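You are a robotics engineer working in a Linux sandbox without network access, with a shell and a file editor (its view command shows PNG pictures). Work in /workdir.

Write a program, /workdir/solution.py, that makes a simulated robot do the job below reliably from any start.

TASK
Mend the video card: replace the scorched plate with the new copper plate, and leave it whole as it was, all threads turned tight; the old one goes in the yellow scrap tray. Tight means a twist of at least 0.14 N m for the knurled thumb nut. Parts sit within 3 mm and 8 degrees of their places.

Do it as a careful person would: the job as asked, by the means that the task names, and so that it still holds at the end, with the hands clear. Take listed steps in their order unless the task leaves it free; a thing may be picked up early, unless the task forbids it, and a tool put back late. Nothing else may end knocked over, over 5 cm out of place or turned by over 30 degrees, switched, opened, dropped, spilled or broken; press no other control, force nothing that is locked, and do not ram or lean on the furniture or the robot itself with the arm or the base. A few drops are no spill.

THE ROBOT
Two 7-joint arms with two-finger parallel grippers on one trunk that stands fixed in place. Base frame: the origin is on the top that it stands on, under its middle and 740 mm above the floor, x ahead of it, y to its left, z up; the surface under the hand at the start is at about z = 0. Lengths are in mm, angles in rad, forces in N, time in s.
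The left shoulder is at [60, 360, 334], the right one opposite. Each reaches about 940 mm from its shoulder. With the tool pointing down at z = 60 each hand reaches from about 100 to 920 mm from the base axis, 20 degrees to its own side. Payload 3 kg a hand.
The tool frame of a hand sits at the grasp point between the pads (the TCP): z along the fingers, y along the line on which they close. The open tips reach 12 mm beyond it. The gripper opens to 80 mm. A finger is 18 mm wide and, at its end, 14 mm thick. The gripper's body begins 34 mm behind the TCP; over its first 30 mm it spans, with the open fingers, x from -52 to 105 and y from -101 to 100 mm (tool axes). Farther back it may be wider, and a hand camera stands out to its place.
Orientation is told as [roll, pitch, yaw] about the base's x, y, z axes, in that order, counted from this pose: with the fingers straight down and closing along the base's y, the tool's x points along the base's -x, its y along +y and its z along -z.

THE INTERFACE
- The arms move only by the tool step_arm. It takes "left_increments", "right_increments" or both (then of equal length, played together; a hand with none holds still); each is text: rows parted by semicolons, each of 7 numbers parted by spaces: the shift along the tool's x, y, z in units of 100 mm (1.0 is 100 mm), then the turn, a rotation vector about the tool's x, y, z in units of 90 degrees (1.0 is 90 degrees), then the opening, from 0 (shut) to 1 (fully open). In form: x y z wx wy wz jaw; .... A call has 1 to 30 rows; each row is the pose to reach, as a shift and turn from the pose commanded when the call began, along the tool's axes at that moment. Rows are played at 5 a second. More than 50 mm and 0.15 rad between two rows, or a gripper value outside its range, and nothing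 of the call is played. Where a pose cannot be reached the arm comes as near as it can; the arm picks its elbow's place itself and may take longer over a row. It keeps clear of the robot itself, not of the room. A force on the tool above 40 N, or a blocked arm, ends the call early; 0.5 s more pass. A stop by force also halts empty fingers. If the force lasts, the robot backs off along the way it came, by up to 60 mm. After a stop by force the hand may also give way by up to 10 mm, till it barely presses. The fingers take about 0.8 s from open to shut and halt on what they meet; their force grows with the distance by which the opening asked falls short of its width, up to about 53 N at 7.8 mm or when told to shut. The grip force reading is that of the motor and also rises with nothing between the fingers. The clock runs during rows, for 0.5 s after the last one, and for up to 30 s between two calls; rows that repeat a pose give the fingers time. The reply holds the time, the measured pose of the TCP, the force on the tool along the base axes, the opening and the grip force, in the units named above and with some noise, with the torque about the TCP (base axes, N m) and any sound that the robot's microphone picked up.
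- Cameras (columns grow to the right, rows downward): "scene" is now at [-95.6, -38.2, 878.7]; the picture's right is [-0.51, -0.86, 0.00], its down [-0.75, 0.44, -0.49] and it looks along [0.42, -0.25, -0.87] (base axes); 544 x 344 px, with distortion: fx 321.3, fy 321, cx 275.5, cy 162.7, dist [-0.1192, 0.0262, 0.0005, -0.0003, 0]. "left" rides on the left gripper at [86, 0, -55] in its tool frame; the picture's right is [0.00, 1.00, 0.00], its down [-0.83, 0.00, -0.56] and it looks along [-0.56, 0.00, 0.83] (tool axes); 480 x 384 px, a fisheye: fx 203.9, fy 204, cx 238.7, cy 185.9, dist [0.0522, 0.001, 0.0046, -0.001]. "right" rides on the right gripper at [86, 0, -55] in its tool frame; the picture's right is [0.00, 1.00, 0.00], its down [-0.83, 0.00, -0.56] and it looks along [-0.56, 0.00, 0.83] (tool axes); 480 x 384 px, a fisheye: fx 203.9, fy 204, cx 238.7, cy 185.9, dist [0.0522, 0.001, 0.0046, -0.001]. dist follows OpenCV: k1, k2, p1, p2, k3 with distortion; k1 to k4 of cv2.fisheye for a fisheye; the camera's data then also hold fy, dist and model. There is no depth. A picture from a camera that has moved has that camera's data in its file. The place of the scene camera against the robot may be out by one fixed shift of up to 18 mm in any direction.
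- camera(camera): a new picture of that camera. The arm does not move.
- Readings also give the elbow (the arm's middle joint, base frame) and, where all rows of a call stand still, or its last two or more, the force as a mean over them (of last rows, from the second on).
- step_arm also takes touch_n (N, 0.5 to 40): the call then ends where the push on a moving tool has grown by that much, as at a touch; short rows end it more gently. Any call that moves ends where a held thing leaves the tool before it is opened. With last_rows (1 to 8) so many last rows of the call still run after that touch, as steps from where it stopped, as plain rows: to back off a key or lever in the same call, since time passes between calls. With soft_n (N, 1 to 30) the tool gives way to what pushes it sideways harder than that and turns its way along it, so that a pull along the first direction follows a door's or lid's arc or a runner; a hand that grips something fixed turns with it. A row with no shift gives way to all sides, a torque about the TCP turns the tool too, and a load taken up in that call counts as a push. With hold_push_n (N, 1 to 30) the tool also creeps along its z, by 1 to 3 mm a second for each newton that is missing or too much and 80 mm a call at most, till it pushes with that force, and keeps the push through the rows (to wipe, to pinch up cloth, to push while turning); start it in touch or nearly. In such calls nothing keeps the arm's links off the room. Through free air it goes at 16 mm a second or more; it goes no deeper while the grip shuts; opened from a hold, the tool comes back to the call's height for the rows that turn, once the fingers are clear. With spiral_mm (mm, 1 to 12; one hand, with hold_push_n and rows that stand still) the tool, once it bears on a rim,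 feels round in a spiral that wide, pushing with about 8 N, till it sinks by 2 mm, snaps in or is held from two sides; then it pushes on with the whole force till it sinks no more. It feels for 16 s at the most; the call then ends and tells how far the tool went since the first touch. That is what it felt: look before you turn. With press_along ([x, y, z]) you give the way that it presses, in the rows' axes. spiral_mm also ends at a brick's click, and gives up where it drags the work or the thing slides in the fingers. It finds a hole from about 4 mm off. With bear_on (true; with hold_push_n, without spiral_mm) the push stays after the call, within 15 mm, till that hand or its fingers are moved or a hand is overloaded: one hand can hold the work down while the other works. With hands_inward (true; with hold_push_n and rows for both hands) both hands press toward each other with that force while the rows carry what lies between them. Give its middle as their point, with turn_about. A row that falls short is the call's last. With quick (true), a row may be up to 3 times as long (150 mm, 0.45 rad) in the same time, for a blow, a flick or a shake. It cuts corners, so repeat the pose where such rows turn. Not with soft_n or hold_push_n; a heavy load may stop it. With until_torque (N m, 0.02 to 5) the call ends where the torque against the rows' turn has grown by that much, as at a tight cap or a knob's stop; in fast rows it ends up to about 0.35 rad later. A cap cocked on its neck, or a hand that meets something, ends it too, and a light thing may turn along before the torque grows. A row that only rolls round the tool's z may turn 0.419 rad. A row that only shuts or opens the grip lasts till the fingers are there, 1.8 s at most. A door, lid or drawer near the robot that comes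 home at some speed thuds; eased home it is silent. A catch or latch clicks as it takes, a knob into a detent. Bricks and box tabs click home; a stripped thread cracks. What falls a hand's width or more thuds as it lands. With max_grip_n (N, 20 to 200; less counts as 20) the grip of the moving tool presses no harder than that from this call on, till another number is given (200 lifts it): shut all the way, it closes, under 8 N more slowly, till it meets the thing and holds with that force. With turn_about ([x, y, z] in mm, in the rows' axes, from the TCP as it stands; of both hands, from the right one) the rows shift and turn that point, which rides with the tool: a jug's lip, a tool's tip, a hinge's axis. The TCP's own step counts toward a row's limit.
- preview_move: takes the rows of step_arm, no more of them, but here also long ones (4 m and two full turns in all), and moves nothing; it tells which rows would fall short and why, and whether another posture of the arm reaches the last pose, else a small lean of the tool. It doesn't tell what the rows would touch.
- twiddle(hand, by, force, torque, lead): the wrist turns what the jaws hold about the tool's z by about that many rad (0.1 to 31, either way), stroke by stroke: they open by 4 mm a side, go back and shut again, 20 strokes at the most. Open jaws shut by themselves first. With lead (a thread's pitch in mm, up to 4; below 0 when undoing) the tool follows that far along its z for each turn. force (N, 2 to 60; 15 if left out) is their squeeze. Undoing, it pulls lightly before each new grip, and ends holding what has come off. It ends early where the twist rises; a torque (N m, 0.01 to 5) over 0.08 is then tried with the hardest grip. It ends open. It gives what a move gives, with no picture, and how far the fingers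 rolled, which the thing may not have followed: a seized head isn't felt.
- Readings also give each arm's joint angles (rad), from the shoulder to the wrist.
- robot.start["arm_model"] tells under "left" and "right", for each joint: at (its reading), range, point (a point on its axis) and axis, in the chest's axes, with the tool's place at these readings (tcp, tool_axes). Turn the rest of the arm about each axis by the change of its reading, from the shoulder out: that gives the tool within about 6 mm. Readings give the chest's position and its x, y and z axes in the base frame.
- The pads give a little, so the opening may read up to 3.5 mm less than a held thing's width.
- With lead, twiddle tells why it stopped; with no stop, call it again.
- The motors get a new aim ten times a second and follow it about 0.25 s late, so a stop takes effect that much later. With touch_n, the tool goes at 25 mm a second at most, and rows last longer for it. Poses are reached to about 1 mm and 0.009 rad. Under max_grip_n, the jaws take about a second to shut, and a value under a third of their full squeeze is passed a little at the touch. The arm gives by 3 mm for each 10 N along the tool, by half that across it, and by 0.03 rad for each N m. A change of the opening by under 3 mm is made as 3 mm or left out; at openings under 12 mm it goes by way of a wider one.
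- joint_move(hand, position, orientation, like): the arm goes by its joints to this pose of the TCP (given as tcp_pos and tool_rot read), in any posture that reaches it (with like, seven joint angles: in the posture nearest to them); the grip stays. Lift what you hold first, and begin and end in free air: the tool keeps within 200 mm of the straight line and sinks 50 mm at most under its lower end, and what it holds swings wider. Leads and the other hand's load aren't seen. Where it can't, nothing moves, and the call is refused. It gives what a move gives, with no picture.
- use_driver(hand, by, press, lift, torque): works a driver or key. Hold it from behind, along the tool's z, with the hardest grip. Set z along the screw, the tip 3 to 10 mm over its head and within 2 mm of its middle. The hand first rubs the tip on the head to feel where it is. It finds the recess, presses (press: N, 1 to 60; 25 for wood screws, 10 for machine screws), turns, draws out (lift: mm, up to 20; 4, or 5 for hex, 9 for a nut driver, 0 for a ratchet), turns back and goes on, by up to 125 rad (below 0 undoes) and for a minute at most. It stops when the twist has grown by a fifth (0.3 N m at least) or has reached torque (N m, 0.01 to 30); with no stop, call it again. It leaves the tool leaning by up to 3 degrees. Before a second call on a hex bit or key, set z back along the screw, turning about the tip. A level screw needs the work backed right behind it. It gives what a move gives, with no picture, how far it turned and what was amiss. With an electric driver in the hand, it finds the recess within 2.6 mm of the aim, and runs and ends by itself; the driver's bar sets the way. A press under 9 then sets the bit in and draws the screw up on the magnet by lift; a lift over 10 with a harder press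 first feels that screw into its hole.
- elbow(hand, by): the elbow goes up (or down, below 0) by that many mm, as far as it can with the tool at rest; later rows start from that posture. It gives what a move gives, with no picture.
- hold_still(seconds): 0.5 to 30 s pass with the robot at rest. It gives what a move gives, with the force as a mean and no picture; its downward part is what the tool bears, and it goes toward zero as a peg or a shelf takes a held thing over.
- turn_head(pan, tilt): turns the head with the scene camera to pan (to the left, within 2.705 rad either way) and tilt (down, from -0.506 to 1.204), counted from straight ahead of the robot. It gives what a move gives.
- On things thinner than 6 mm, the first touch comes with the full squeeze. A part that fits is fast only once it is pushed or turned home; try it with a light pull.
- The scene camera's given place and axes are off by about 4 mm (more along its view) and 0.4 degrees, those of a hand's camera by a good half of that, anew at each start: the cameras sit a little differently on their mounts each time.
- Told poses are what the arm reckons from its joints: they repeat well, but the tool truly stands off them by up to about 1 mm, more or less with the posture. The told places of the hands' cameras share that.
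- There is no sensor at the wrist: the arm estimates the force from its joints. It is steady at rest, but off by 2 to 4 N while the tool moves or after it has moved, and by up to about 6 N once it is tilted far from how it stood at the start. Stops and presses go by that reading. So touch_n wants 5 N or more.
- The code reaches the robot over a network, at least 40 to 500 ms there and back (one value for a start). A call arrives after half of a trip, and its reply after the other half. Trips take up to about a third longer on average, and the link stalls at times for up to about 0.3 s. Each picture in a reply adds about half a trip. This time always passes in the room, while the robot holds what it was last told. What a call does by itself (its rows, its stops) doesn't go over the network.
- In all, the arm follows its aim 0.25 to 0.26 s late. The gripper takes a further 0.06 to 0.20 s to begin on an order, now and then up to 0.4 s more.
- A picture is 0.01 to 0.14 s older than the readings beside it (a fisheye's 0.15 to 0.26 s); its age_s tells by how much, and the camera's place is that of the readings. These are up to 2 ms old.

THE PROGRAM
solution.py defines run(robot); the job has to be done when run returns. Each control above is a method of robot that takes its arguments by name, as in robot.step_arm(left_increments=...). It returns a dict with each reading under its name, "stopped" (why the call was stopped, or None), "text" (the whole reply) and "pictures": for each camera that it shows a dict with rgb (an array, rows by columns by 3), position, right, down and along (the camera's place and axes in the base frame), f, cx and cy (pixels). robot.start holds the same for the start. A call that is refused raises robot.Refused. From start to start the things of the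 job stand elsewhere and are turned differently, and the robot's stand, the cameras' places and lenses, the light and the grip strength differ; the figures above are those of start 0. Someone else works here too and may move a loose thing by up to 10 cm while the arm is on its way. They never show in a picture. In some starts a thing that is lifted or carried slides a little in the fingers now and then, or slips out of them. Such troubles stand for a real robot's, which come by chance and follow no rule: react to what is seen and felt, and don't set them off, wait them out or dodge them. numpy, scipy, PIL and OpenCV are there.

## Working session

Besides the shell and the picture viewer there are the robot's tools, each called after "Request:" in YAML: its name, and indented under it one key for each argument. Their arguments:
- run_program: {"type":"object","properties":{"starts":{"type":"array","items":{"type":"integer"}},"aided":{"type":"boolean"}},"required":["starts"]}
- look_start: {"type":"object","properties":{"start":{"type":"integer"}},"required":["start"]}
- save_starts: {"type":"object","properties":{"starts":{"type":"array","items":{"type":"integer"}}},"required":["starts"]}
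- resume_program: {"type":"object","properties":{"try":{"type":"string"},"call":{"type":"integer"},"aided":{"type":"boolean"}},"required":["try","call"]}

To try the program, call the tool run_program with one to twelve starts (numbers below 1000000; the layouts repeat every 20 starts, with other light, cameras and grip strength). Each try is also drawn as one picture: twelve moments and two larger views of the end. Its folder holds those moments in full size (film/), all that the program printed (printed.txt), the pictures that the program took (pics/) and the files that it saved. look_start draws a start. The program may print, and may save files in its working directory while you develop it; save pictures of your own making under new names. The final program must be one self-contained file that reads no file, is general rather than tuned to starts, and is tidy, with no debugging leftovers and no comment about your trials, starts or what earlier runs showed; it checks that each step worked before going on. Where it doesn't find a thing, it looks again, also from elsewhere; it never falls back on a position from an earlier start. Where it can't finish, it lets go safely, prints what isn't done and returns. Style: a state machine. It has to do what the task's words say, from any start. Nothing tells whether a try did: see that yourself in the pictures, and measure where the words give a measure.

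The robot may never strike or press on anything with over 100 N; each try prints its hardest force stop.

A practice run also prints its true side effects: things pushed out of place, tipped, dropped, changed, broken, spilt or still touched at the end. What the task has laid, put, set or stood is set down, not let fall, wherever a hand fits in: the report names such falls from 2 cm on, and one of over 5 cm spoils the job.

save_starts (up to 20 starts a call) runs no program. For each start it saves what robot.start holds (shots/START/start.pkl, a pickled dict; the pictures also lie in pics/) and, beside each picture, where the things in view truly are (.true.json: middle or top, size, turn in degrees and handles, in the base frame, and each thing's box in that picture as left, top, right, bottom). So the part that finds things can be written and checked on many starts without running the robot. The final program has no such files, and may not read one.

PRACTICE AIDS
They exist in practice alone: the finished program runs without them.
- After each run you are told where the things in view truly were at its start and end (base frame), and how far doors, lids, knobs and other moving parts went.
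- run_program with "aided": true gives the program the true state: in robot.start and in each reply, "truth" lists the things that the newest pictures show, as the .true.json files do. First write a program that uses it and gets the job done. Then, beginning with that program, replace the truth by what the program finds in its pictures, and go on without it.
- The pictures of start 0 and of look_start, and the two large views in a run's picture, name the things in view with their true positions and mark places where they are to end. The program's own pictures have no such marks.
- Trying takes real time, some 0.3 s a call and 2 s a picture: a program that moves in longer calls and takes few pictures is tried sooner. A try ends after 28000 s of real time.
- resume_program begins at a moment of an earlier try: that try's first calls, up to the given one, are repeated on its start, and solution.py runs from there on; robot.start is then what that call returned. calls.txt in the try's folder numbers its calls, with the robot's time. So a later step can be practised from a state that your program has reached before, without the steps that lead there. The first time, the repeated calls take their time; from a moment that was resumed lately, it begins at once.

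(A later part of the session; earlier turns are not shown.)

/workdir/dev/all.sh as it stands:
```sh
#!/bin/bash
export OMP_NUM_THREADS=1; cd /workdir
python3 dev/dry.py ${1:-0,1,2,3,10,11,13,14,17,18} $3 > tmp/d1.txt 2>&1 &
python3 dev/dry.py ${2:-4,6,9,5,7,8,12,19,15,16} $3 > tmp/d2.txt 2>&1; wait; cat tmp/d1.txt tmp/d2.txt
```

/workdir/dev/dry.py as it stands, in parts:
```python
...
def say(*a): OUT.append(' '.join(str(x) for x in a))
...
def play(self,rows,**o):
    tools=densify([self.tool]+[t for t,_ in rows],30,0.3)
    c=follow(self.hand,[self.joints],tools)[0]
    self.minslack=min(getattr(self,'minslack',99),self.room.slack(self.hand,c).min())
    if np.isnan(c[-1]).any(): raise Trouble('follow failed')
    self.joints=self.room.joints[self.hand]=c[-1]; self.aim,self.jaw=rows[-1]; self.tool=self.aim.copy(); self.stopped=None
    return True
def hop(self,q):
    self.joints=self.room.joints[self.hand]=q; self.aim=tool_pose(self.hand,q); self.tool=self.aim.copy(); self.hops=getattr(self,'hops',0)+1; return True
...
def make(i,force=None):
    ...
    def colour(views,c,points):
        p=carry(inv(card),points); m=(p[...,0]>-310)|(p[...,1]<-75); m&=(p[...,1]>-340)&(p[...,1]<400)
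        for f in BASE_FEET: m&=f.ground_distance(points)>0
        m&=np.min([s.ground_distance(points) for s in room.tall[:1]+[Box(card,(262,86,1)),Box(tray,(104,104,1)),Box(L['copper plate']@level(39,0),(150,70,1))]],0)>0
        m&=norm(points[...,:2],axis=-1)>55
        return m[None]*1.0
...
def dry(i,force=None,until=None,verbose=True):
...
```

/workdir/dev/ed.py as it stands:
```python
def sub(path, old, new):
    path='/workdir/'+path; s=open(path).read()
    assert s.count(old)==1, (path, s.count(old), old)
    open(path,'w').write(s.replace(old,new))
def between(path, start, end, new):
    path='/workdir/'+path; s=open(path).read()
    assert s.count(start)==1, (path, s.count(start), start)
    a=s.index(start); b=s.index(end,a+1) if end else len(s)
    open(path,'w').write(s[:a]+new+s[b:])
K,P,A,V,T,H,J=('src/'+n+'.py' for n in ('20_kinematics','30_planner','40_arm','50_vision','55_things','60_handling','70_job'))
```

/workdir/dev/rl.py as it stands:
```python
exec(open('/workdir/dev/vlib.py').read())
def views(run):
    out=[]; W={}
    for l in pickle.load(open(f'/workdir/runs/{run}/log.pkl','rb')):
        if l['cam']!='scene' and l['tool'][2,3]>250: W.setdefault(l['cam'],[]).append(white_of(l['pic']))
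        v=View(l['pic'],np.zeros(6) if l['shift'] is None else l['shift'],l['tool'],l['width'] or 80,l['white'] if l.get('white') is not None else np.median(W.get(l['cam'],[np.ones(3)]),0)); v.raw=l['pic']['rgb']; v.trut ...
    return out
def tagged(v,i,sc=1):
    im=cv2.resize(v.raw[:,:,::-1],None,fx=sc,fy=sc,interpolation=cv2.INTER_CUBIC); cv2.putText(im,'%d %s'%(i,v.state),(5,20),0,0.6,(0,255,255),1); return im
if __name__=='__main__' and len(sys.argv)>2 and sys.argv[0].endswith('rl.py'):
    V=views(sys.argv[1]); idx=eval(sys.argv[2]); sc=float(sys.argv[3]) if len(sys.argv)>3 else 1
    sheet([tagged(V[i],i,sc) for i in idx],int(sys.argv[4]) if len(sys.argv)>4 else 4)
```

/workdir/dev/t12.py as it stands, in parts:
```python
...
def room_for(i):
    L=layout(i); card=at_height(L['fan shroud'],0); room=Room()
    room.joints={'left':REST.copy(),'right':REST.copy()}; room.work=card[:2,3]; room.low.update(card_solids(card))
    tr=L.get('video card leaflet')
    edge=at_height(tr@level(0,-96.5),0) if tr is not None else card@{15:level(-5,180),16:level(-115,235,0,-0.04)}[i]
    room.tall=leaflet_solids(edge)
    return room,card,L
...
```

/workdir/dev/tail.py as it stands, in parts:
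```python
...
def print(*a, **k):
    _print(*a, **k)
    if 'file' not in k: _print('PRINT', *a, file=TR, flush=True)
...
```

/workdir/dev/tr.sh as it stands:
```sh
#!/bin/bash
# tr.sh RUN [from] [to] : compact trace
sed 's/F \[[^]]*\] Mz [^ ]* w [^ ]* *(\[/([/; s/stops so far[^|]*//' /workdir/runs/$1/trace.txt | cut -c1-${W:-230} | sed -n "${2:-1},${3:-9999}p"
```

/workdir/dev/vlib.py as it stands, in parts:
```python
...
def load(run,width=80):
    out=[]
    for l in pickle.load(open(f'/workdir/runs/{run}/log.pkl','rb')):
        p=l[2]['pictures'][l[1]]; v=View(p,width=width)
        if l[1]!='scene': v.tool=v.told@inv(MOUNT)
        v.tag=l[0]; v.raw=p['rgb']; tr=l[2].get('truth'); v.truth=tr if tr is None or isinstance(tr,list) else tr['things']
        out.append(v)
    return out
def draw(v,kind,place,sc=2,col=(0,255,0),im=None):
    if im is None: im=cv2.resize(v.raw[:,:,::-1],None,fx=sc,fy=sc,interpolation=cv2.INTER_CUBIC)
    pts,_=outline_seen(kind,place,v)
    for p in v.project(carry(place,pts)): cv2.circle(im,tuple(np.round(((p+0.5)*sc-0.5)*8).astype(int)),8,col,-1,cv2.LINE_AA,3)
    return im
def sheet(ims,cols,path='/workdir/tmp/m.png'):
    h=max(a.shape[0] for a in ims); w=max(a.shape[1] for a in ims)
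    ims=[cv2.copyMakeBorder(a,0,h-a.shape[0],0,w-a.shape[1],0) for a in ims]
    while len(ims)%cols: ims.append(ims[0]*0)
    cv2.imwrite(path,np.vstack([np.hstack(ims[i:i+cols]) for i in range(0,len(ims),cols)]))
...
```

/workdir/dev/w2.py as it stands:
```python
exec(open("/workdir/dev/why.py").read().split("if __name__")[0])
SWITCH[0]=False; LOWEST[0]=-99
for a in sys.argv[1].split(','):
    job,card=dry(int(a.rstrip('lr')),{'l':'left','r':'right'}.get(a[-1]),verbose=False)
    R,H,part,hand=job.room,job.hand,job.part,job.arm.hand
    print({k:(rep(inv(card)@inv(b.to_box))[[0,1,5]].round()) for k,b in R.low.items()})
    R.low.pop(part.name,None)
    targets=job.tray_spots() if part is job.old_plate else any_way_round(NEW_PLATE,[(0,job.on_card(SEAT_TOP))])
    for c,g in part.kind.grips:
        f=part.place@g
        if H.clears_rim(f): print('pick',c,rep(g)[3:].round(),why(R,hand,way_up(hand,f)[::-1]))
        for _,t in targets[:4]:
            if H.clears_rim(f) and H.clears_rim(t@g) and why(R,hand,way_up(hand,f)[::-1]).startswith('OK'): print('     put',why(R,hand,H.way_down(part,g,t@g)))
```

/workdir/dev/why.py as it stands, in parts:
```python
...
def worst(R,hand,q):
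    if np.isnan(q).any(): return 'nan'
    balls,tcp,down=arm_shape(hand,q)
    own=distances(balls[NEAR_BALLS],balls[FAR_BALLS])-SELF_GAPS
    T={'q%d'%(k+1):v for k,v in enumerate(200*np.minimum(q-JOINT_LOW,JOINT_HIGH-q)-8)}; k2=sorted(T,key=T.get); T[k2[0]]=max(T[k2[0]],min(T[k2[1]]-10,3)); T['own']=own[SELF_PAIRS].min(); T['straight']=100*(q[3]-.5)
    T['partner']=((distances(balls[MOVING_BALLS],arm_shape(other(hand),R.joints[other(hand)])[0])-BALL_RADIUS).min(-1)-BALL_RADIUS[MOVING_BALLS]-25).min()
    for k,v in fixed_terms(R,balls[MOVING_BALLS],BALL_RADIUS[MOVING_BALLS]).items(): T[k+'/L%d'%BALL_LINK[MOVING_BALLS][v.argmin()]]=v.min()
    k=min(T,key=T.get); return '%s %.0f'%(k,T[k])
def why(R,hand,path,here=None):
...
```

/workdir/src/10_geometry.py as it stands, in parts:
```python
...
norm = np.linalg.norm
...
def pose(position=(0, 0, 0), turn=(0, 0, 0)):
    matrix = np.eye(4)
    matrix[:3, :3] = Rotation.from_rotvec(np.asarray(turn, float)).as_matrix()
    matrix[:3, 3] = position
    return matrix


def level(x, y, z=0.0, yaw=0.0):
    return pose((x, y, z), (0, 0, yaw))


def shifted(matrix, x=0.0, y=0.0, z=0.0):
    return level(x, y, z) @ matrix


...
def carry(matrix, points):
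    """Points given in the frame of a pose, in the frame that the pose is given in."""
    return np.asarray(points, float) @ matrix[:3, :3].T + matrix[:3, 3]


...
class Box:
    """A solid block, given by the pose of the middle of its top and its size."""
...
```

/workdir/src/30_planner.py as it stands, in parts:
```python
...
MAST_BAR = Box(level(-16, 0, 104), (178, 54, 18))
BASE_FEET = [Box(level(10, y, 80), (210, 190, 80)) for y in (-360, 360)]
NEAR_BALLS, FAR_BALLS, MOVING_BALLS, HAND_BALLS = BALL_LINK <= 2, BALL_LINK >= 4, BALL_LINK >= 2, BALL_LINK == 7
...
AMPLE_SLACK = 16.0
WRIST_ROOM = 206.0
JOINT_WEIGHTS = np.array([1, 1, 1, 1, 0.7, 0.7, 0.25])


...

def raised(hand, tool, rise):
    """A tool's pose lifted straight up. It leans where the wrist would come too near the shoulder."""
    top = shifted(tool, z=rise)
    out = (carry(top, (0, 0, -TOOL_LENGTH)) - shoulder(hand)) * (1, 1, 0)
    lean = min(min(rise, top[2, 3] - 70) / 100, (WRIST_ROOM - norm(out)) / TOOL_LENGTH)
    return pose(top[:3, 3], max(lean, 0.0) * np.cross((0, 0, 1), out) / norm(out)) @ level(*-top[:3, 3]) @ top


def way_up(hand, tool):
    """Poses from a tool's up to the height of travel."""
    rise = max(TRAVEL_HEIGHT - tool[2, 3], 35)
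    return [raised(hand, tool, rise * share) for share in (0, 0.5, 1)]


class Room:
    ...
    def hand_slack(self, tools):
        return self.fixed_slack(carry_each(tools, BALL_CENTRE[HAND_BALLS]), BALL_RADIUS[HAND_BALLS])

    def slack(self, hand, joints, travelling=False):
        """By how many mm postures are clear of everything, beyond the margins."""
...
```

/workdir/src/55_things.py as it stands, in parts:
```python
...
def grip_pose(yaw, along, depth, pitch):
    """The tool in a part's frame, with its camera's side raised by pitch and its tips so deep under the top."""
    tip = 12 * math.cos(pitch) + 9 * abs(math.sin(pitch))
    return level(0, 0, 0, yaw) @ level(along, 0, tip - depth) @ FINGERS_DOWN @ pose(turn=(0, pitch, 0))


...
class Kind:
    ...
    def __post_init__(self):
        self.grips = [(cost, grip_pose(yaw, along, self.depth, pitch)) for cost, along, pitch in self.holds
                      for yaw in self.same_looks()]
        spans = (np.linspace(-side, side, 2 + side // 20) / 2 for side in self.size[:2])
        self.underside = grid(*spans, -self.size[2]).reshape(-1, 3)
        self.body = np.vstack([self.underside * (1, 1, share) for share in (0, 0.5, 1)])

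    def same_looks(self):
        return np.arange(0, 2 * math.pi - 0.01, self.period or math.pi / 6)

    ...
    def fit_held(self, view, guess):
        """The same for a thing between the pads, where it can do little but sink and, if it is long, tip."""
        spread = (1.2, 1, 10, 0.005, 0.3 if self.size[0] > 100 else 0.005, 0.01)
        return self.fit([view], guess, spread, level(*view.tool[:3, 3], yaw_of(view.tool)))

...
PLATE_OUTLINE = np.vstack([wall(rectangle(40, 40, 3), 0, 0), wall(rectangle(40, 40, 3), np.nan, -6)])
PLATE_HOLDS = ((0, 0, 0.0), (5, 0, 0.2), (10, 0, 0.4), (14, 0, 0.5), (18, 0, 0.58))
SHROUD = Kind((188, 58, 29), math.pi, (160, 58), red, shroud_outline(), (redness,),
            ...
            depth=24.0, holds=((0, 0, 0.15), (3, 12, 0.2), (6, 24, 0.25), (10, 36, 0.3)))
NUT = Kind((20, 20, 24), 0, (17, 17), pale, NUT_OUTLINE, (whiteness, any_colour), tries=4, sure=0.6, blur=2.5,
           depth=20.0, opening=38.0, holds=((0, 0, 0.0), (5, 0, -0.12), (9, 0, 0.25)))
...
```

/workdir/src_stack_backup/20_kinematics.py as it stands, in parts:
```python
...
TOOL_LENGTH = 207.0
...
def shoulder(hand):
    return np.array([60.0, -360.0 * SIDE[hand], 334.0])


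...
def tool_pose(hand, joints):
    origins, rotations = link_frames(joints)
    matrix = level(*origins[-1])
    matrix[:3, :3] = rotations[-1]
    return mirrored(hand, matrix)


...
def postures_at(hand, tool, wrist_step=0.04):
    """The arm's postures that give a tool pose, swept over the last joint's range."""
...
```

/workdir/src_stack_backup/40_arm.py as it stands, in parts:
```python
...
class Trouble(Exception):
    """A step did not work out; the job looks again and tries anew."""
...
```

View /workdir/tmp/m.png

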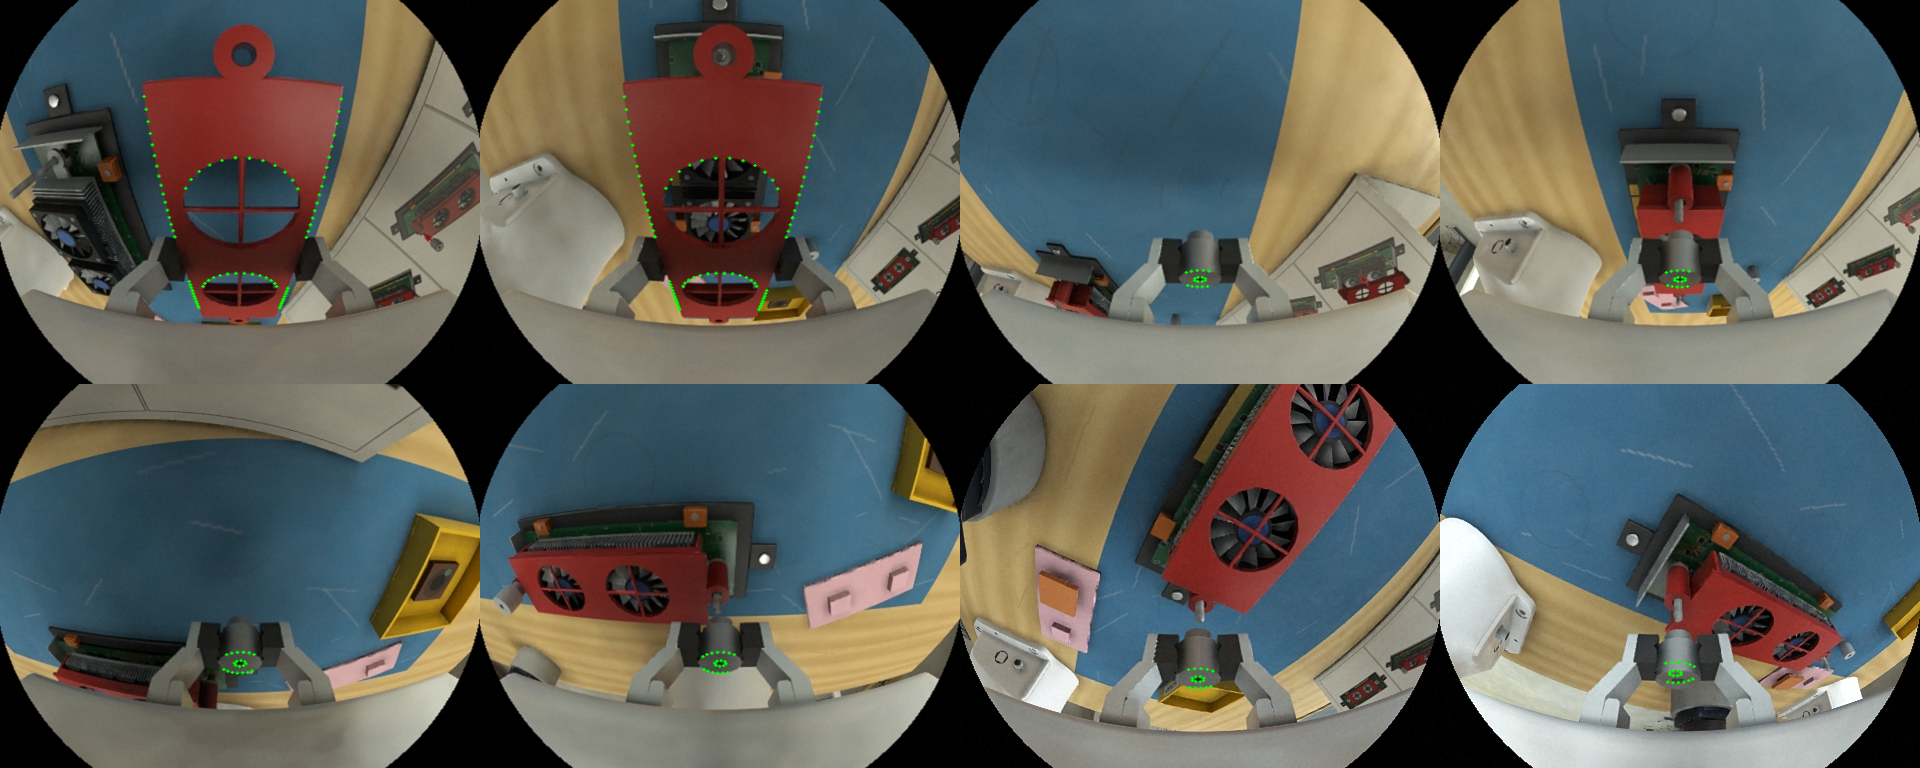

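```bash
cd /workdir; W=220 dev/tr.sh 023_start5 94 137
```

```text
== UNDO_NUT second nut left t168
   #77 t171 l rows3  [193.4, -139.7, 115.2] [0.001, 0.009, -1.043] F [-0.9, -3.6, -1.8] Mz -0.18 w 38.5  
  plans 30 4.0s [-0.1   0.17  1.22  2.69  2.75 -0.42 -1.93] slack 3.0
   #78 t176 l joint_move  [205.0, -147.4, 129.1] [-0.265, -0.065, -0.946] ([0.796, 0.279, 0.468, 2.391, 0.307, 0.379, 0.003], 'dev 0.01') 
   #79 t178 l joint_move  [242.3, -132.6, 137.9] [-0.405, -0.18, -0.78] ([0.611, 0.258, 0.621, 2.45, 0.782, 0.215, -0.37], 'dev 0.02') 
   #80 t180 l joint_move  [282.2, -81.8, 134.9] [-0.419, -0.267, -0.588] ([0.429, 0.236, 0.773, 2.512, 1.278, 0.056, -0.759], 'dev 0.01') 
   #81 t182 l joint_move  [295.5, -2.4, 122.3] [-0.314, -0.286, -0.44] ([0.255, 0.209, 0.918, 2.574, 1.754, -0.099, -1.134], 'dev 0.02') 
   #82 t183 l joint_move  [264.9, 86.2, 111.6] [-0.15, -0.206, -0.341] ([0.047, 0.187, 1.105, 2.642, 2.224, -0.257, -1.497], 'dev 0.05') 
   #83 t185 l joint_move  [194.0, 156.6, 114.7] [0.004, 0.002, -0.258] ([-0.14, 0.188, 1.269, 2.695, 2.695, -0.431, -1.864], 'dev 0.06') 
   #85 t187 l rows3  [194.1, 156.1, 109.9] [0.004, 0.002, -0.258] F [0.3, -4.1, -0.9] Mz 0.12 w 38.5  
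   #86 picture 12 nut [195.0, 156.0, 64.0] y-90.0 t0; nut [193.0, -140.0, 12.0] y8.0 t0
  fit NUT 1 [194.52 155.98  76.    -0.    -0.   -89.82] q1.00 moved [-0.08  0.35  0.    0.   -0.   -0.  ]
   #87 t189 l rows1  [193.9, 155.7, 98.1] [0.002, 0.002, -0.258] F [-0.2, -1.9, -1.6] Mz 0.13 w 38.5  
   #88 t192 l rows9 {'touch_n': 7} [194.1, 155.8, 67.9] [0.004, 0.002, -0.258] F [1.5, -4.4, 0.2] Mz 0.28 w 38.5  
   #89 t196 l rows12 {'max_grip_n': 200} [195.5, 156.5, 68.3] [0.0, 0.002, -2.616] F [7.6, 2.0, 6.8] Mz -0.09 w 19.3  
   #90 t200 l rows12  [194.3, 155.7, 68.2] [-0.002, 0.0, -0.269] F [1.8, -3.1, -1.9] Mz 0.02 w 32.2  
   #91 t203 l rows12 {'max_grip_n': 200} [195.1, 156.3, 68.6] [-0.002, -0.002, -2.611] F [5.5, 3.6, 1.9] Mz -0.14 w 19.1  
   #92 t208 l rows12  [194.6, 155.9, 68.5] [-0.003, 0.002, -0.267] F [0.8, -2.5, -1.0] Mz 0.01 w 32.0  
   #93 t212 l rows12 {'max_grip_n': 200} [195.0, 156.2, 69.1] [-0.002, -0.003, -2.613] F [4.5, -1.2, 6.5] Mz -0.13 w 18.7  
   #94 t216 l rows12  [194.5, 155.7, 69.5] [0.0, 0.0, -0.262] F [-0.6, -2.8, -1.0] Mz -0.19 w 31.7  
   #95 t219 l rows12 {'max_grip_n': 200} [195.2, 156.4, 69.7] [-0.002, -0.002, -2.608] F [8.1, 1.2, -0.3] Mz 0.02 w 18.5  
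   #96 t224 l rows12  [194.0, 156.1, 69.3] [0.0, 0.001, -0.265] F [-0.6, -2.1, 0.7] Mz 0.02 w 32.6  
   #97 t228 l rows12 {'max_grip_n': 200} [195.6, 156.5, 69.6] [0.0, -0.002, -2.609] F [2.7, -4.0, -0.6] Mz 0.13 w 18.5  
   #98 t232 l rows12  [194.1, 156.3, 69.7] [0.0, -0.002, -0.265] F [1.3, -2.8, 0.1] Mz -0.02 w 32.6  
   #99 t235 l rows12 {'max_grip_n': 200} [195.6, 156.4, 70.3] [0.002, 0.0, -2.608] F [3.5, -0.7, -0.7] Mz -0.05 w 18.5  
   #100 t239 l rows12  [194.2, 155.8, 70.2] [0.0, -0.004, -0.263] F [-0.3, -4.1, 1.6] Mz 0.02 w 32.6  
   #101 t243 l rows12 {'max_grip_n': 200} [195.6, 156.4, 71.7] [0.0, -0.001, -2.609] F [7.3, 3.0, 1.6] Mz 0.05 w 18.5  
   #102 t247 l rows12  [193.8, 155.8, 70.4] [-0.001, 0.004, -0.267] F [-0.8, -2.3, -1.7] Mz 0.04 w 32.6  
   #103 t250 l rows12 {'max_grip_n': 200} [195.5, 156.4, 71.2] [0.0, 0.004, -2.604] F [4.4, -0.1, 1.7] Mz -0.08 w 18.5  
   #104 t254 l rows12  [194.7, 155.5, 71.4] [-0.001, 0.002, -0.267] F [1.1, -4.2, -1.4] Mz -0.05 w 32.6  
   #105 t258 l rows12 {'max_grip_n': 200} [195.0, 156.0, 71.9] [0.0, 0.002, -2.611] F [6.8, -2.6, -0.3] Mz -0.09 w 18.5  
   #106 t263 l rows12  [194.8, 155.0, 71.7] [-0.002, 0.002, -0.267] F [-0.8, -1.8, -0.8] Mz 0.1 w 32.6  
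   #107 t266 l rows12 {'max_grip_n': 200} [195.6, 156.4, 72.7] [0.002, 0.004, -2.604] F [4.5, 1.0, -0.2] Mz -0.02 w 18.5  
   #108 t268 l rows6 {'touch_n': 12} [195.5, 156.2, 76.4] [0.003, 0.003, -2.608] F [5.5, 2.0, -0.9] Mz -0.16 w 18.5  
   #109 t270 l rows5 {'touch_n': 14} [194.6, 155.6, 92.2] [0.002, 0.002, -2.616] F [-0.1, -2.4, 1.3] Mz -0.11 w 18.5  
   #110 picture 13 nut [193.0, 155.0, 89.0] y8.0 t0; nut [193.0, -140.0, 12.0] y8.0 t0
  fit NUT 1 [ 158.01  134.8    79.91    1.46    0.22 -149.88] q0.61 moved [ 42.11  -0.39 -20.21   0.01   0.97  -0.  ]
  slide 46.41 [ -42.11    0.     12.21   -0.   -179.03   -0.  ]
== PARK_NUT second nut left t270
  plans 42 0.8s [ 0.53  0.16  0.55  2.67  2.88 -0.34  1.84] slack 3.0
   #112 t276 l rows15  [345.5, 261.9, 73.1] [-0.002, -0.014, -2.615] F [0.5, -3.4, -1.1] Mz 0.02 w 18.5  
   #113 t278 l rows6 {'touch_n': 6} [345.6, 261.5, 45.6] [-0.002, -0.014, -2.615] F [0.5, -1.4, -0.6] Mz 0.18 w 18.5  
   #114 t281 l rows11 {'touch_n': 6} [345.7, 261.5, 20.4] [-0.002, -0.014, -2.615] F [1.0, -3.2, -2.0] Mz 0.14 w 18.5  
PRINT Trouble at "take the thumb nuts off": the second nut did not come to stand.
```

```bash
cd /workdir; cat > dev/t24.py <<'EOF'
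exec(open('/workdir/dev/rl.py').read())
ims=[]
for run in sys.argv[1].split(','):
  V=views(run); F=pickle.load(open(f'/workdir/runs/{run}/fits.pkl','rb'))
  for name,n,nv,prior,a,r in F:
    if nv==1 and len(a)==2 and name=='NUT':
        v=V[n-1]; kind=globals()[name]
        p,q=kind.fit_held(v,prior)
        im=draw(v,kind,prior,5,(0,0,255)); im=draw(v,kind,p,5,im=im); ims.append(im[5*225:5*315,5*200:5*280]); print(q)
sheet(ims[-8:],4)
EOF
python3 dev/t24.py 023_start0,023_start5
```

```text
0.9473684210526315
0.95
1.0
0.9444444444444444
0.8095238095238095
0.8571428571428571
0.7777777777777778
0.35
```

View /workdir/tmp/m.png

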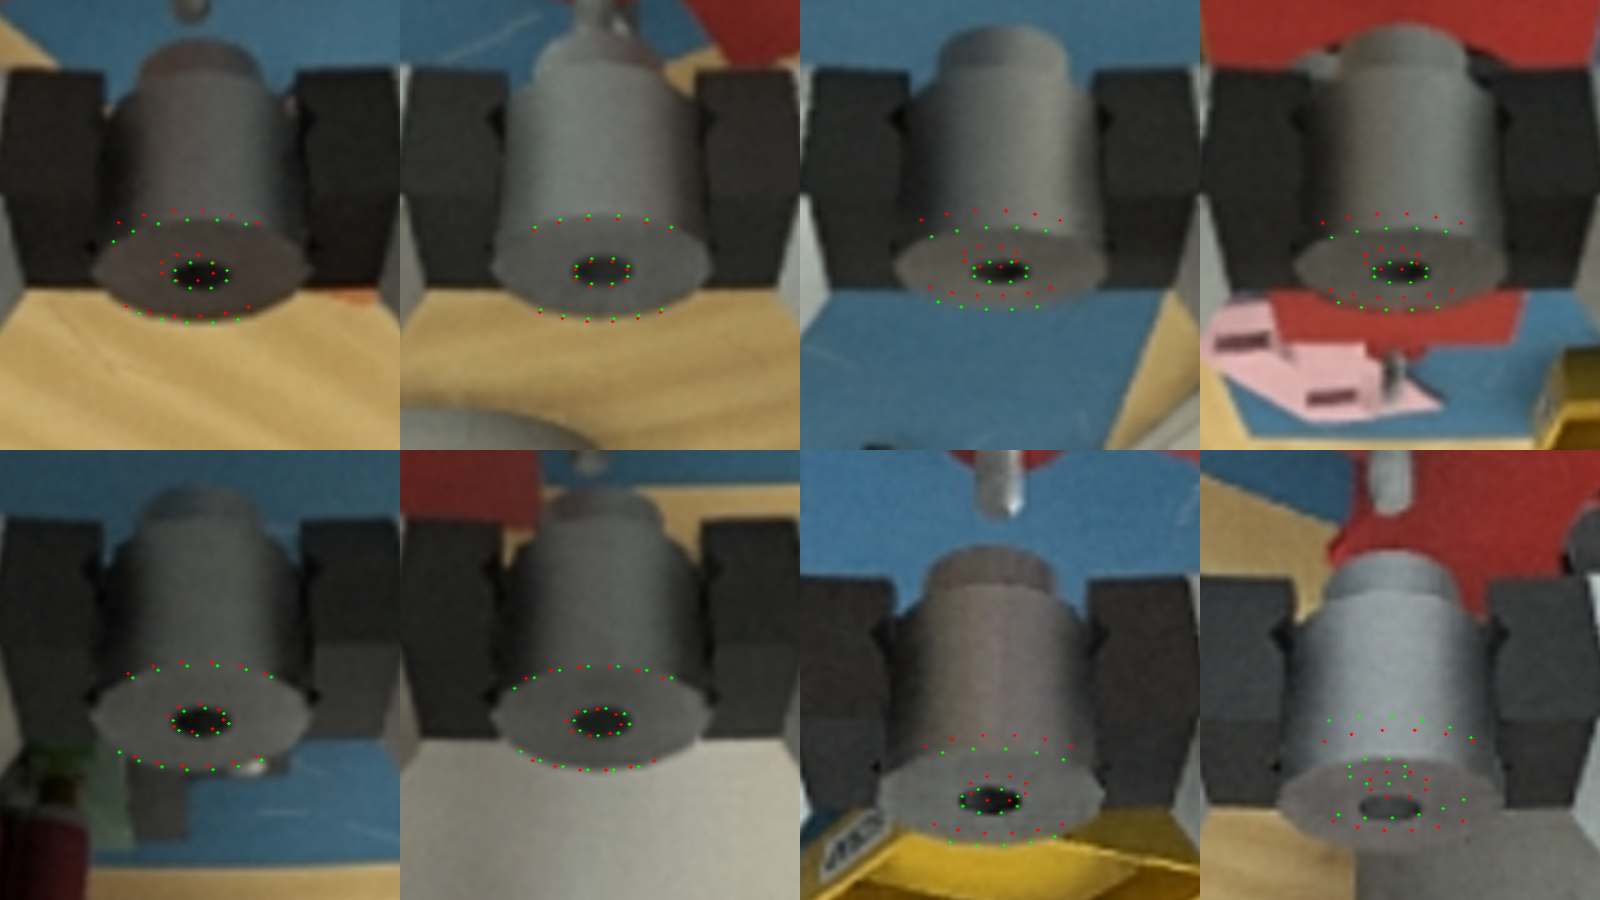

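```bash
cd /workdir; sed -i 's/(whiteness, any_colour), tries=4, sure=0.6/(whiteness, any_colour), tries=12, sure=0.6/' src/55_things.py; python3 dev/t24.py 023_start0,023_start5; cat dev/top.py | head -40; export OMP_NUM_THREADS=1; time python3 dev/w2.py 13
```

```text
0.9473684210526315
0.95
1.0
0.9444444444444444
0.8095238095238095
0.8571428571428571
0.7777777777777778
0.8888888888888888
exec(open("/workdir/dev/dry.py").read())
def P(p): p=np.asarray(p); return np.stack([330-p[...,1]*0.4, 270-p[...,0]*0.4],-1).round().astype(np.int32)
def poly(im,m,l,w,col,fill=False):
    pts=P(carry(m,[(-l/2,-w/2,0),(l/2,-w/2,0),(l/2,w/2,0),(-l/2,w/2,0)]))
    cv2.fillPoly(im,[pts],col) if fill else cv2.polylines(im,[pts],True,col,1,cv2.LINE_AA)
def top(i):
    room,card,L=room_for(i); im=np.full((420,660,3),255,np.uint8)
    poly(im,card@level(25,60),670,270,(255,220,180),True)
    for y in (-360,360):
        poly(im,level(10,y),210,190,(90,90,90)); cv2.circle(im,tuple(P((60,y)).tolist()),int(94*.4),(0,0,0),1)
    cv2.circle(im,tuple(P((0,0)).tolist()),20,(0,0,0),-1); poly(im,level(-16,0),178,54,(0,0,0))
    poly(im,card,216,84,(0,120,0),True); poly(im,card,160,58,(0,0,220),True)
    poly(im,card@level(288,121),104,104,(0,200,230),True); poly(im,at_height(L['copper plate'],0),40,40,(0,100,200),True)
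    poly(im,L['copper plate']@level(39,0),150,70,(200,100,255))
    f=inv(room.tall[0].to_box)
    for z in (-150,150): cv2.line(im,*[tuple(P(carry(f,(x,-10,z))).tolist()) for x in (-210,210)],(160,0,160),2 if z<0 else 1)
    cv2.putText(im,str(i),(10,25),0,0.8,(0,0,0),2); return im
if __name__=='__main__' and sys.argv[0].endswith('top.py'):
    sheet([top(i) for i in eval(sys.argv[1])],3)
13 right SCRAP_OLD_PLATE TROUBLE the arm found no way HIGH 0s
13 right SCRAP_OLD_PLATE F+/17/15/1s F+/5/-5/5s F+/0/0/8s F+/4/-6/2s F+/4/3/5s !n/23/1/2s F-/9/0/2s
{'tray': array([288., 121.,   0.]), 'copper plate': array([ 205., -100.,  -28.]), 'board': array([0., 0., 0.]), 'stud -1': array([-86.,   0.,   0.]), 'bracket -1': array([-99.,   0.,   0.]), 'stud 1': array([86.,  0.,  0.]), 'bracket 1': array([99.,  0.,  0.]), 'first nut': array([265.,  -5.,   0.]), 'second nut': array([190.,  -5., 180.]), 'shroud': array([ 220., -245.,    0.]), 'heat sink': array([-245., -110.,   60.]), 'scorched plate': array([0., 0., 0.])}
pick 0 [  0. 180.   0.] hand colr -10 at 4/5 [ 245. -380.   27.]
pick 0 [180.  -0.   0.] hand colr -10 at 4/5 [ 245. -380.   27.]
pick 5 [  -0. -169.   -0.] hand colr -7 at 4/5 [ 245. -380.   29.]
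pick 5 [179.  -0.  18.] hand colr -12 at 4/5 [ 245. -380.   29.]
pick 10 [  -0. -157.   -0.] hand colr -3 at 0/5 [ 245. -380.  115.]
pick 10 [176.  -0.  36.] hand colr -12 at 4/5 [ 245. -380.   30.]
pick 14 [  -0. -151.   -0.] hand colr -1 at 0/5 [ 245. -380.  115.]
pick 14 [174.  -0.  45.] hand colr -11 at 4/5 [ 245. -380.   30.]
pick 18 [  -0. -147.   -0.] start q6 -4 (-4)
pick 18 [172.  -0.  51.] hand colr -11 at 3/5 [ 245. -380.   52.]
real	0m25.902s
user	0m25.234s
sys	0m0.330s
```

```bash
cd /workdir; cat > dev/t25.py <<'EOF'
exec(open("/workdir/dev/why.py").read().split("if __name__")[0])
room,card,L=room_for(13); plate=card@level(0,0,20)
for yaw in (0,math.pi):
  for pitch in (0.4,0.5,0.58,0.66,0.74,0.82):
    t=plate@grip_pose(yaw,0,4.5,pitch)
    print('yaw %.0f pitch %.2f hand %.1f'%(yaw,pitch,room.hand_slack([t])[0]))
    for rise,out in ((0,0),(30,0),(85,0),(85,30),(85,60)):
        tt=shifted(t,x=out,z=rise); Q=postures_at('right',tt,0.02); Q=Q[np.abs(Q[:,2])<2.3]
        s=room.slack('right',Q)
        print('    ',rise,out,len(Q),(s>0).sum(),*( (Q[s.argmax()],worst(room,'right',Q[s.argmax()])) if len(Q) else ()))
EOF
OMP_NUM_THREADS=1 python3 dev/t25.py
```

```text
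yaw 0 pitch 0.40 hand -3.3
     0 0 176 0 [-1.3   0.59  0.78  2.7   2.86 -0.23 -1.85] colr/L7 -3
     30 0 164 0 [ 1.67 -0.53 -2.16  2.74  2.85 -0.31 -1.79] colr/L7 -3
     85 0 92 0 [ 1.27 -0.56 -1.66  2.79  2.73 -0.49 -1.55] colr/L7 -3
     85 30 77 67 [-1.3   0.25  0.74  2.7  -2.78 -0.5  -2.47] q6 8
     85 60 87 68 [-1.59  0.57  1.3   2.61  2.8  -0.52 -1.57] q6 4
yaw 0 pitch 0.50 hand -1.0
     0 0 154 0 [-1.55  0.78  1.04  2.73  2.38 -0.35 -1.37] colr/L7 -1
     30 0 135 0 [ 1.51 -0.71 -2.03  2.73  2.59 -0.4  -1.57] colr/L7 -1
     85 0 57 0 [-1.9   0.71  1.44  2.77  2.65 -0.55 -1.53] colr/L7 -1
     85 30 45 30 [-1.08  0.28  0.42  2.69 -2.61 -0.57 -2.73] q6 3
     85 60 74 36 [ 1.63  1.16 -1.69  2.98  1.49  1.67  0.21] q4 3
yaw 0 pitch 0.58 hand 0.9
     0 0 166 150 [-0.37  0.13  0.06  3.03  1.28  0.57 -0.03] colr/L7 1
     30 0 112 112 [-0.87  0.48  0.    2.74 -2.35 -0.52 -3.25] colr/L7 1
     85 0 26 8 [ 1.26 -0.74 -1.81  2.73  2.75 -0.57 -1.71] colr/L7 1
     85 30 13 4 [ 1.57  1.28 -1.67  3.03  1.51  1.87  0.11] q4 3
     85 60 66 32 [ 1.53  1.15 -1.67  2.95  1.48  1.75  0.15] q4 9
yaw 0 pitch 0.66 hand 2.9
     0 0 168 138 [-0.49  0.15  0.09  3.01  1.2   0.64 -0.03] colr/L7 3
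     30 0 90 88 [-1.71  0.88  1.05  2.65  2.63 -0.51 -1.75] colr/L7 3
     85 0 0 0
     85 30 26 16 [ 1.47  1.17 -1.67  3.    1.45  1.85  0.05] q4 3
     85 60 94 44 [ 1.43  1.17 -1.64  2.92  1.48  1.85  0.09] q4 15
yaw 0 pitch 0.74 hand 4.8
     0 0 161 115 [-1.27  0.78  0.38  2.54 -2.79 -0.49 -2.85] colr/L7 5
     30 0 94 55 [ 1.16  0.75 -1.41  2.99  1.44  1.47 -0.13] q4 3
     85 0 4 4 [ 1.38  1.36 -1.6   3.03  1.46  2.1  -0.09] q4 3
     85 30 54 30 [ 1.36  1.32 -1.6   2.96  1.48  2.06 -0.03] q4 7
     85 60 172 118 [ 1.34  1.21 -1.6   2.89  1.48  1.97  0.03] leaf0/L7 21
yaw 0 pitch 0.82 hand 3.7
     0 0 184 106 [-1.96 -1.44  1.96  2.91  1.77  2.16 -0.21] stud 1/L7 4
     30 0 82 41 [-2.13 -0.71  1.8   2.96  1.38  1.49 -0.17] colr/L7 7
     85 0 29 24 [ 1.28  1.57 -1.51  2.98  1.5   2.37 -0.19] q4 3
     85 30 87 45 [ 1.27  1.49 -1.53  2.92  1.52  2.3  -0.11] q4 16
     85 60 176 128 [-1.89 -0.83  1.53  2.87  1.32  1.7   0.03] leaf0/L7 20
yaw 3 pitch 0.40 hand -11.9
     0 0 231 0 [-1.94 -0.57  2.21  2.78 -2.64 -0.15  1.39] colr/L7 -12
     30 0 182 0 [ 1.39  0.53 -1.1   2.8  -2.76 -0.24  1.51] colr/L7 -12
     85 0 105 0 [ 1.8   0.59 -1.6   2.85 -2.67 -0.43  1.29] colr/L7 -12
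     85 30 90 90 [ 1.66  0.58 -1.49  2.75 -2.71 -0.44  1.33] colr/L7 18
     85 60 72 64 [ 1.54  0.61 -1.42  2.67 -2.67 -0.48  1.27] leaf0/L7 11
yaw 3 pitch 0.50 hand -11.4
     0 0 197 0 [ 1.19  0.62 -0.5   2.73  2.71 -0.21 -3.55] colr/L7 -11
     30 0 166 0 [ 1.46  0.62 -1.02  2.75 -2.86 -0.28  1.75] colr/L7 -11
     85 0 89 0 [ 1.35  0.25 -0.72  2.84  2.6  -0.48 -3.57] colr/L7 -11
     85 30 76 75 [ 1.68  0.66 -1.41  2.73 -2.75 -0.47  1.47] q6 13
     85 60 64 50 [ 1.57  0.68 -1.34  2.63 -2.77 -0.49  1.47] q6 9
yaw 3 pitch 0.58 hand -10.9
     0 0 177 0 [ 1.46  0.81 -0.98  2.72 -2.55 -0.28  1.51] colr/L7 -11
     30 0 148 0 [-1.55 -0.79  1.99  2.77 -2.55 -0.36  1.45] colr/L7 -11
     85 0 77 0 [ 1.79  0.69 -1.36  2.78 -2.83 -0.47  1.67] colr/L7 -11
     85 30 61 46 [ 1.69  0.73 -1.35  2.7  -2.78 -0.5   1.57] q6 8
     85 60 67 34 [ 1.59  0.75 -1.3   2.61 -2.79 -0.52  1.55] q6 3
yaw 3 pitch 0.66 hand -10.3
     0 0 158 0 [ 1.52  0.9  -0.95  2.68 -2.6  -0.34  1.65] colr/L7 -10
     30 0 128 0 [-1.49 -0.9   2.01  2.74 -2.51 -0.42  1.49] colr/L7 -10
     85 0 56 0 [ 1.82  0.8  -1.33  2.76 -2.76 -0.52  1.65] colr/L7 -10
     85 30 40 30 [ 1.76  0.93 -1.39  2.71 -2.58 -0.57  1.39] q6 3
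     85 60 66 17 [ 0.57 -0.26 -0.37  3.04 -1.07  0.87 -0.43] q4 3
yaw 3 pitch 0.74 hand -9.5
     0 0 156 0 [-1.43 -1.14  2.06  2.71 -2.2  -0.51  1.29] colr/L7 -10
     30 0 108 0 [-1.37 -1.1   1.96  2.74 -2.31 -0.55  1.33] colr/L7 -10
     85 0 31 0 [ 1.44  0.5  -0.69  2.74  2.73 -0.56 -3.57] colr/L7 -10
     85 30 14 4 [ 1.74  0.92 -1.27  2.66 -2.75 -0.57  1.65] q6 3
     85 60 61 8 [ 1.   -0.26 -0.76  3.   -1.14  1.02 -0.33] leaf0/L7 2
yaw 3 pitch 0.82 hand -8.7
     0 0 159 0 [-1.55 -1.05  2.28  2.58 -2.71 -0.46  1.91] colr/L7 -9
     30 0 93 0 [ 1.69  1.03 -1.    2.64 -2.66 -0.51  1.79] colr/L7 -9
     85 0 0 0
     85 30 22 0 [-1.7   0.47  1.98  3.03 -1.24  1.32 -0.17] own -40
     85 60 91 0 [ 0.88 -0.17 -0.57  2.98 -1.08  1.03 -0.31] leaf0/L7 -0
```

```bash
cd /workdir; cat > tmp/e1.py <<'EOF'
exec(open('/workdir/dev/ed.py').read())
between(P,"def raised(","def way_up(",'''def raised(hand, tool, rise):
    """A tool's pose lifted. Near the arm's own column it moves out once it is clear, and leans to give the wrist room."""
    away = (tool[:3, 3] - shoulder(hand)) * (1, 1, 0)
    top = shifted(tool, *away[:2] / norm(away) * np.clip(min(rise - 35, COLUMN_ROOM - norm(away)), 0, None), rise)
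    out = (carry(top, (0, 0, -TOOL_LENGTH)) - shoulder(hand)) * (1, 1, 0)
    lean = min(min(rise, top[2, 3] - 70) / 100, (WRIST_ROOM - norm(out)) / TOOL_LENGTH)
    return pose(top[:3, 3], max(lean, 0.0) * np.cross((0, 0, 1), out) / norm(out)) @ level(*-top[:3, 3]) @ top


''')
sub(P,"WRIST_ROOM = 206.0\n","WRIST_ROOM = 206.0\nCOLUMN_ROOM = 235.0\n")
sub(P,"for share in (0, 0.5, 1)]\n\n\nclass","for share in (0, 0.4, 1)]\n\n\nclass")
sub(P,"BASE_FEET = [Box(level(10, y, 80), (210, 190, 80)) for y in (-360, 360)]","BASE_FEET = [Box(level(-30, y, 80), (130, 150, 80)) for y in (-360, 360)]")
sub(T,"(14, 0, 0.5), (18, 0, 0.58))","(14, 0, 0.5), (17, 0, 0.58), (19, 0, 0.65), (21, 0, 0.72))")
sub('dev/dry.py',"    if np.isnan(c[-1]).any(): raise Trouble('follow failed')\n","    if np.isnan(c[-1]).any():\n        if o.get('touch_n')!=14 or np.isnan(c[0]).any(): raise Trouble('follow failed')\n        c=c[~np.isnan(c[:,0])]; rows=[(tool_pose(self.hand,c[-1]),0)]; say('SHORT')\n")
sub('dev/dry.py',"for f in BASE_FEET:","for f in [Box(level(10, y, 80), (210, 190, 80)) for y in (-360, 360)]:")
EOF
python3 tmp/e1.py; time dev/all.sh 13,11,0 6,9,19 v
```

```text
13 right SURVEY F+ hops 17 slack 15 1s {'right': -2.6, 'left': -35.8} low views 4 
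13 right UNDO_NUT0 F+ hops 5 slack -5 3s stroke -3.9 
13 right PARK_NUT0 F+ hops 0 slack 0 6s [265.  -5.   0.]
13 right UNDO_NUT1 F+ hops 4 slack -6 1s stroke -2.4 
13 right PARK_NUT1 F+ hops 4 slack 3 5s [190.  -5. 180.]
13 right PARK_COOLER n hops 23 slack -2 2s HIGH [ 220. -245.    0.]
13 right PARK_COOLER F- hops 10 slack 1 2s [-230. -110.   90.]
13 right SCRAP_OLD_PLATE n hops 13 slack 2 6s 
13 right FIT_NEW_PLATE n hops 1 slack 3 3s 
13 right SEAT_COOLER F- hops 13 slack 1 3s 
13 right SEAT_COOLER F- hops 21 slack 1 2s HIGH 
13 right SET_NUT1 F- hops 4 slack -1 6s 
13 right TIGHTEN_NUT1 F+ hops 15 slack 11 13s stroke 2.4 
13 right SET_NUT0 F+ hops 10 slack 9 5s 
13 right TIGHTEN_NUT0 F+ hops 1 slack 13 4s stroke 3.9 
13 right INSPECT F+ hops 4 slack 16 0s 
11 right SURVEY F+ hops 15 slack 15 1s {'right': -2.5, 'left': -35.8} low views 4 
11 right UNDO_NUT0 F+ hops 5 slack -5 4s stroke -3.9 
11 right PARK_NUT0 F+ hops 0 slack 0 8s [130. 115.   0.]
11 right UNDO_NUT1 F+ hops 4 slack -6 1s stroke -2.4 
11 right PARK_NUT1 F+ hops 3 slack 3 4s [190.  10. -90.]
11 right PARK_COOLER F+ hops 2 slack -2 5s [-215.  -20.   90.]
11 right PARK_COOLER F+ hops 4 slack 3 2s [ -5. 100.   0.]
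11 right SCRAP_OLD_PLATE F+ hops 5 slack 2 3s 
11 right FIT_NEW_PLATE n hops 2 slack 2 2s 
11 right SEAT_COOLER TROUBLE follow failed 0s
Traceback (most recent call last):
  File "/workdir/dev/dry.py", line 61, in dry
    try: getattr(job,state.name.lower())(); state,job.part=job.next_step()
         ~~~~~~~~~~~~~~~~~~~~~~~~~~~~~~~^^
  File "/workdir/src/70_job.py", line 351, in seat_cooler
    self.fit(self.part, [(0, self.part.home)], STUD_TOP - foot, 2.0)
    ~~~~~~~~^^^^^^^^^^^^^^^^^^^^^^^^^^^^^^^^^^^^^^^^^^^^^^^^^^^^^^^^
  File "/workdir/src/70_job.py", line 333, in fit
    slid = hand.fetch(part, seats)
  File "/workdir/src/60_handling.py", line 131, in fetch
    grip = arm.get_ready(self.skims(part, kind.grips, targets))[0]
           ~~~~~~~~~~~~~^^^^^^^^^^^^^^^^^^^^^^^^^^^^^^^^^^^^^^^
  File "/workdir/src/40_arm.py", line 160, in get_ready
    self.rise()
    ~~~~~~~~~^^
  File "/workdir/src/40_arm.py", line 117, in rise
    self.hover(self.aim, height - self.aim[2, 3])
    ~~~~~~~~~~^^^^^^^^^^^^^^^^^^^^^^^^^^^^^^^^^^^
  File "/workdir/src/40_arm.py", line 113, in hover
    return self.move(*(raised(self.hand, tool, height) for height in rises), **options)
           ~~~~~~~~~^^^^^^^^^^^^^^^^^^^^^^^^^^^^^^^^^^^^^^^^^^^^^^^^^^^^^^^^^^^^^^^^^^^
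  File "/workdir/src/40_arm.py", line 82, in move
    return self.play([(tool, jaw) for tool in tools + tools[-1:] * rest], **options)
           ~~~~~~~~~^^^^^^^^^^^^^^^^^^^^^^^^^^^^^^^^^^^^^^^^^^^^^^^^^^^^^^^^^^^^^^^^
  File "/workdir/dev/dry.py", line 14, in play
    if o.get('touch_n')!=14 or np.isnan(c[0]).any(): raise Trouble('follow failed')
                                                     ^^^^^^^^^^^^^^^^^^^^^^^^^^^^^^
Trouble: follow failed

During handling of the above exception, another exception occurred:

Traceback (most recent call last):
  File "/workdir/dev/dry.py", line 73, in <module>
    dry(int(a.rstrip('lr')),{'l':'left','r':'right'}.get(a[-1]),verbose=len(sys.argv)>2)
    ~~~^^^^^^^^^^^^^^^^^^^^^^^^^^^^^^^^^^^^^^^^^^^^^^^^^^^^^^^^^^^^^^^^^^^^^^^^^^^^^^^^^
  File "/workdir/dev/dry.py", line 65, in dry
    failed=name; job.use(other(job.arm.hand)); short.append('<'+job.arm.hand+'>'); continue
                 ~~~~~~~^^^^^^^^^^^^^^^^^^^^^
  File "/workdir/src/70_job.py", line 113, in use
    self.arms[other(hand)].stand_by()
    ~~~~~~~~~~~~~~~~~~~~~~~~~~~~~~~^^
  File "/workdir/src/40_arm.py", line 155, in stand_by
    self.rise()
    ~~~~~~~~~^^
  File "/workdir/src/40_arm.py", line 117, in rise
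    self.hover(self.aim, height - self.aim[2, 3])
    ~~~~~~~~~~^^^^^^^^^^^^^^^^^^^^^^^^^^^^^^^^^^^
  File "/workdir/src/40_arm.py", line 113, in hover
    return self.move(*(raised(self.hand, tool, height) for height in rises), **options)
           ~~~~~~~~~^^^^^^^^^^^^^^^^^^^^^^^^^^^^^^^^^^^^^^^^^^^^^^^^^^^^^^^^^^^^^^^^^^^
  File "/workdir/src/40_arm.py", line 82, in move
    return self.play([(tool, jaw) for tool in tools + tools[-1:] * rest], **options)
           ~~~~~~~~~^^^^^^^^^^^^^^^^^^^^^^^^^^^^^^^^^^^^^^^^^^^^^^^^^^^^^^^^^^^^^^^^
  File "/workdir/dev/dry.py", line 14, in play
    if o.get('touch_n')!=14 or np.isnan(c[0]).any(): raise Trouble('follow failed')
                                                     ^^^^^^^^^^^^^^^^^^^^^^^^^^^^^^
Trouble: follow failed
6 left SURVEY F+ hops 15 slack 11 1s {'right': -2.0, 'left': -1.5} low views 4 
6 left UNDO_NUT0 F+ hops 1 slack 3 3s stroke -3.9 
6 left PARK_NUT0 F+ hops 0 slack 3 4s [175.  70. -60.]
6 left UNDO_NUT1 F+ hops 5 slack 2 4s stroke -3.9 
6 left PARK_NUT1 F+ hops 0 slack 3 1s [-170.  -50.   30.]
6 left PARK_COOLER F+ hops 3 slack 3 3s [-215.   10.   60.]
6 left PARK_COOLER F- hops 14 slack 3 3s [-230. -200.   30.]
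6 left SCRAP_OLD_PLATE n hops 5 slack 11 3s 
6 left FIT_NEW_PLATE n hops 2 slack 3 1s 
6 left SEAT_COOLER n hops 3 slack 3 2s 
6 left SEAT_COOLER n hops 3 slack 3 2s 
6 left SET_NUT1 F+ hops 5 slack 3 1s 
6 left TIGHTEN_NUT1 F+ hops 1 slack 14 4s stroke 3.9 
6 left SET_NUT0 n hops 5 slack 3 5s 
6 left TIGHTEN_NUT0 F+ hops 3 slack 8 4s stroke 3.9 
6 left INSPECT F+ hops 8 slack 8 1s 
9 left SURVEY F+ hops 15 slack 11 1s {'right': -1.8, 'left': -1.2} low views 4 
9 left UNDO_NUT0 F+ hops 1 slack 3 4s stroke -3.9 
9 left PARK_NUT0 F+ hops 0 slack 3 4s [-230.  -50.  -60.]
9 left UNDO_NUT1 F+ hops 3 slack 3 5s stroke -3.9 
9 left PARK_NUT1 F+ hops 0 slack 3 1s [-170.   -5.   -0.]
9 left PARK_COOLER F+ hops 3 slack 3 2s [ 40. 100.  -0.]
9 left PARK_COOLER F- hops 13 slack 3 3s [-230. -170.   30.]
9 left SCRAP_OLD_PLATE F- hops 4 slack 12 4s 
9 left FIT_NEW_PLATE F- hops 5 slack 3 3s 
9 left SEAT_COOLER F- hops 3 slack 3 3s 
9 left SEAT_COOLER n hops 7 slack 3 2s 
9 left SET_NUT1 n hops 2 slack 3 4s 
9 left TIGHTEN_NUT1 n hops 2 slack 4 4s stroke 3.9 
9 left SET_NUT0 F+ hops 4 slack 4 6s 
9 left TIGHTEN_NUT0 F+ hops 1 slack 17 3s stroke 3.9 
9 left INSPECT F+ hops 8 slack 9 1s 
19 right SURVEY n hops 12 slack 27 1s {'right': -0.3, 'left': -1.0} low views 4 
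19 right UNDO_NUT0 n hops 5 slack 5 3s stroke -3.9 
19 right PARK_NUT0 n hops 3 slack 4 3s [160. 115. 150.]
19 right UNDO_NUT1 n hops 4 slack 12 1s stroke -3.9 
19 right PARK_NUT1 n hops 0 slack 16 0s [-185. -125.  -30.]
19 right PARK_COOLER n hops 3 slack 14 1s [-215.   40.  -90.]
19 right PARK_COOLER n hops 2 slack 12 1s [-20. 145.   0.]
19 right SCRAP_OLD_PLATE F+ hops 6 slack 14 4s 
19 right FIT_NEW_PLATE TROUBLE follow failed 2s
real	1m47.122s
user	3m18.383s
sys	0m1.628s
```

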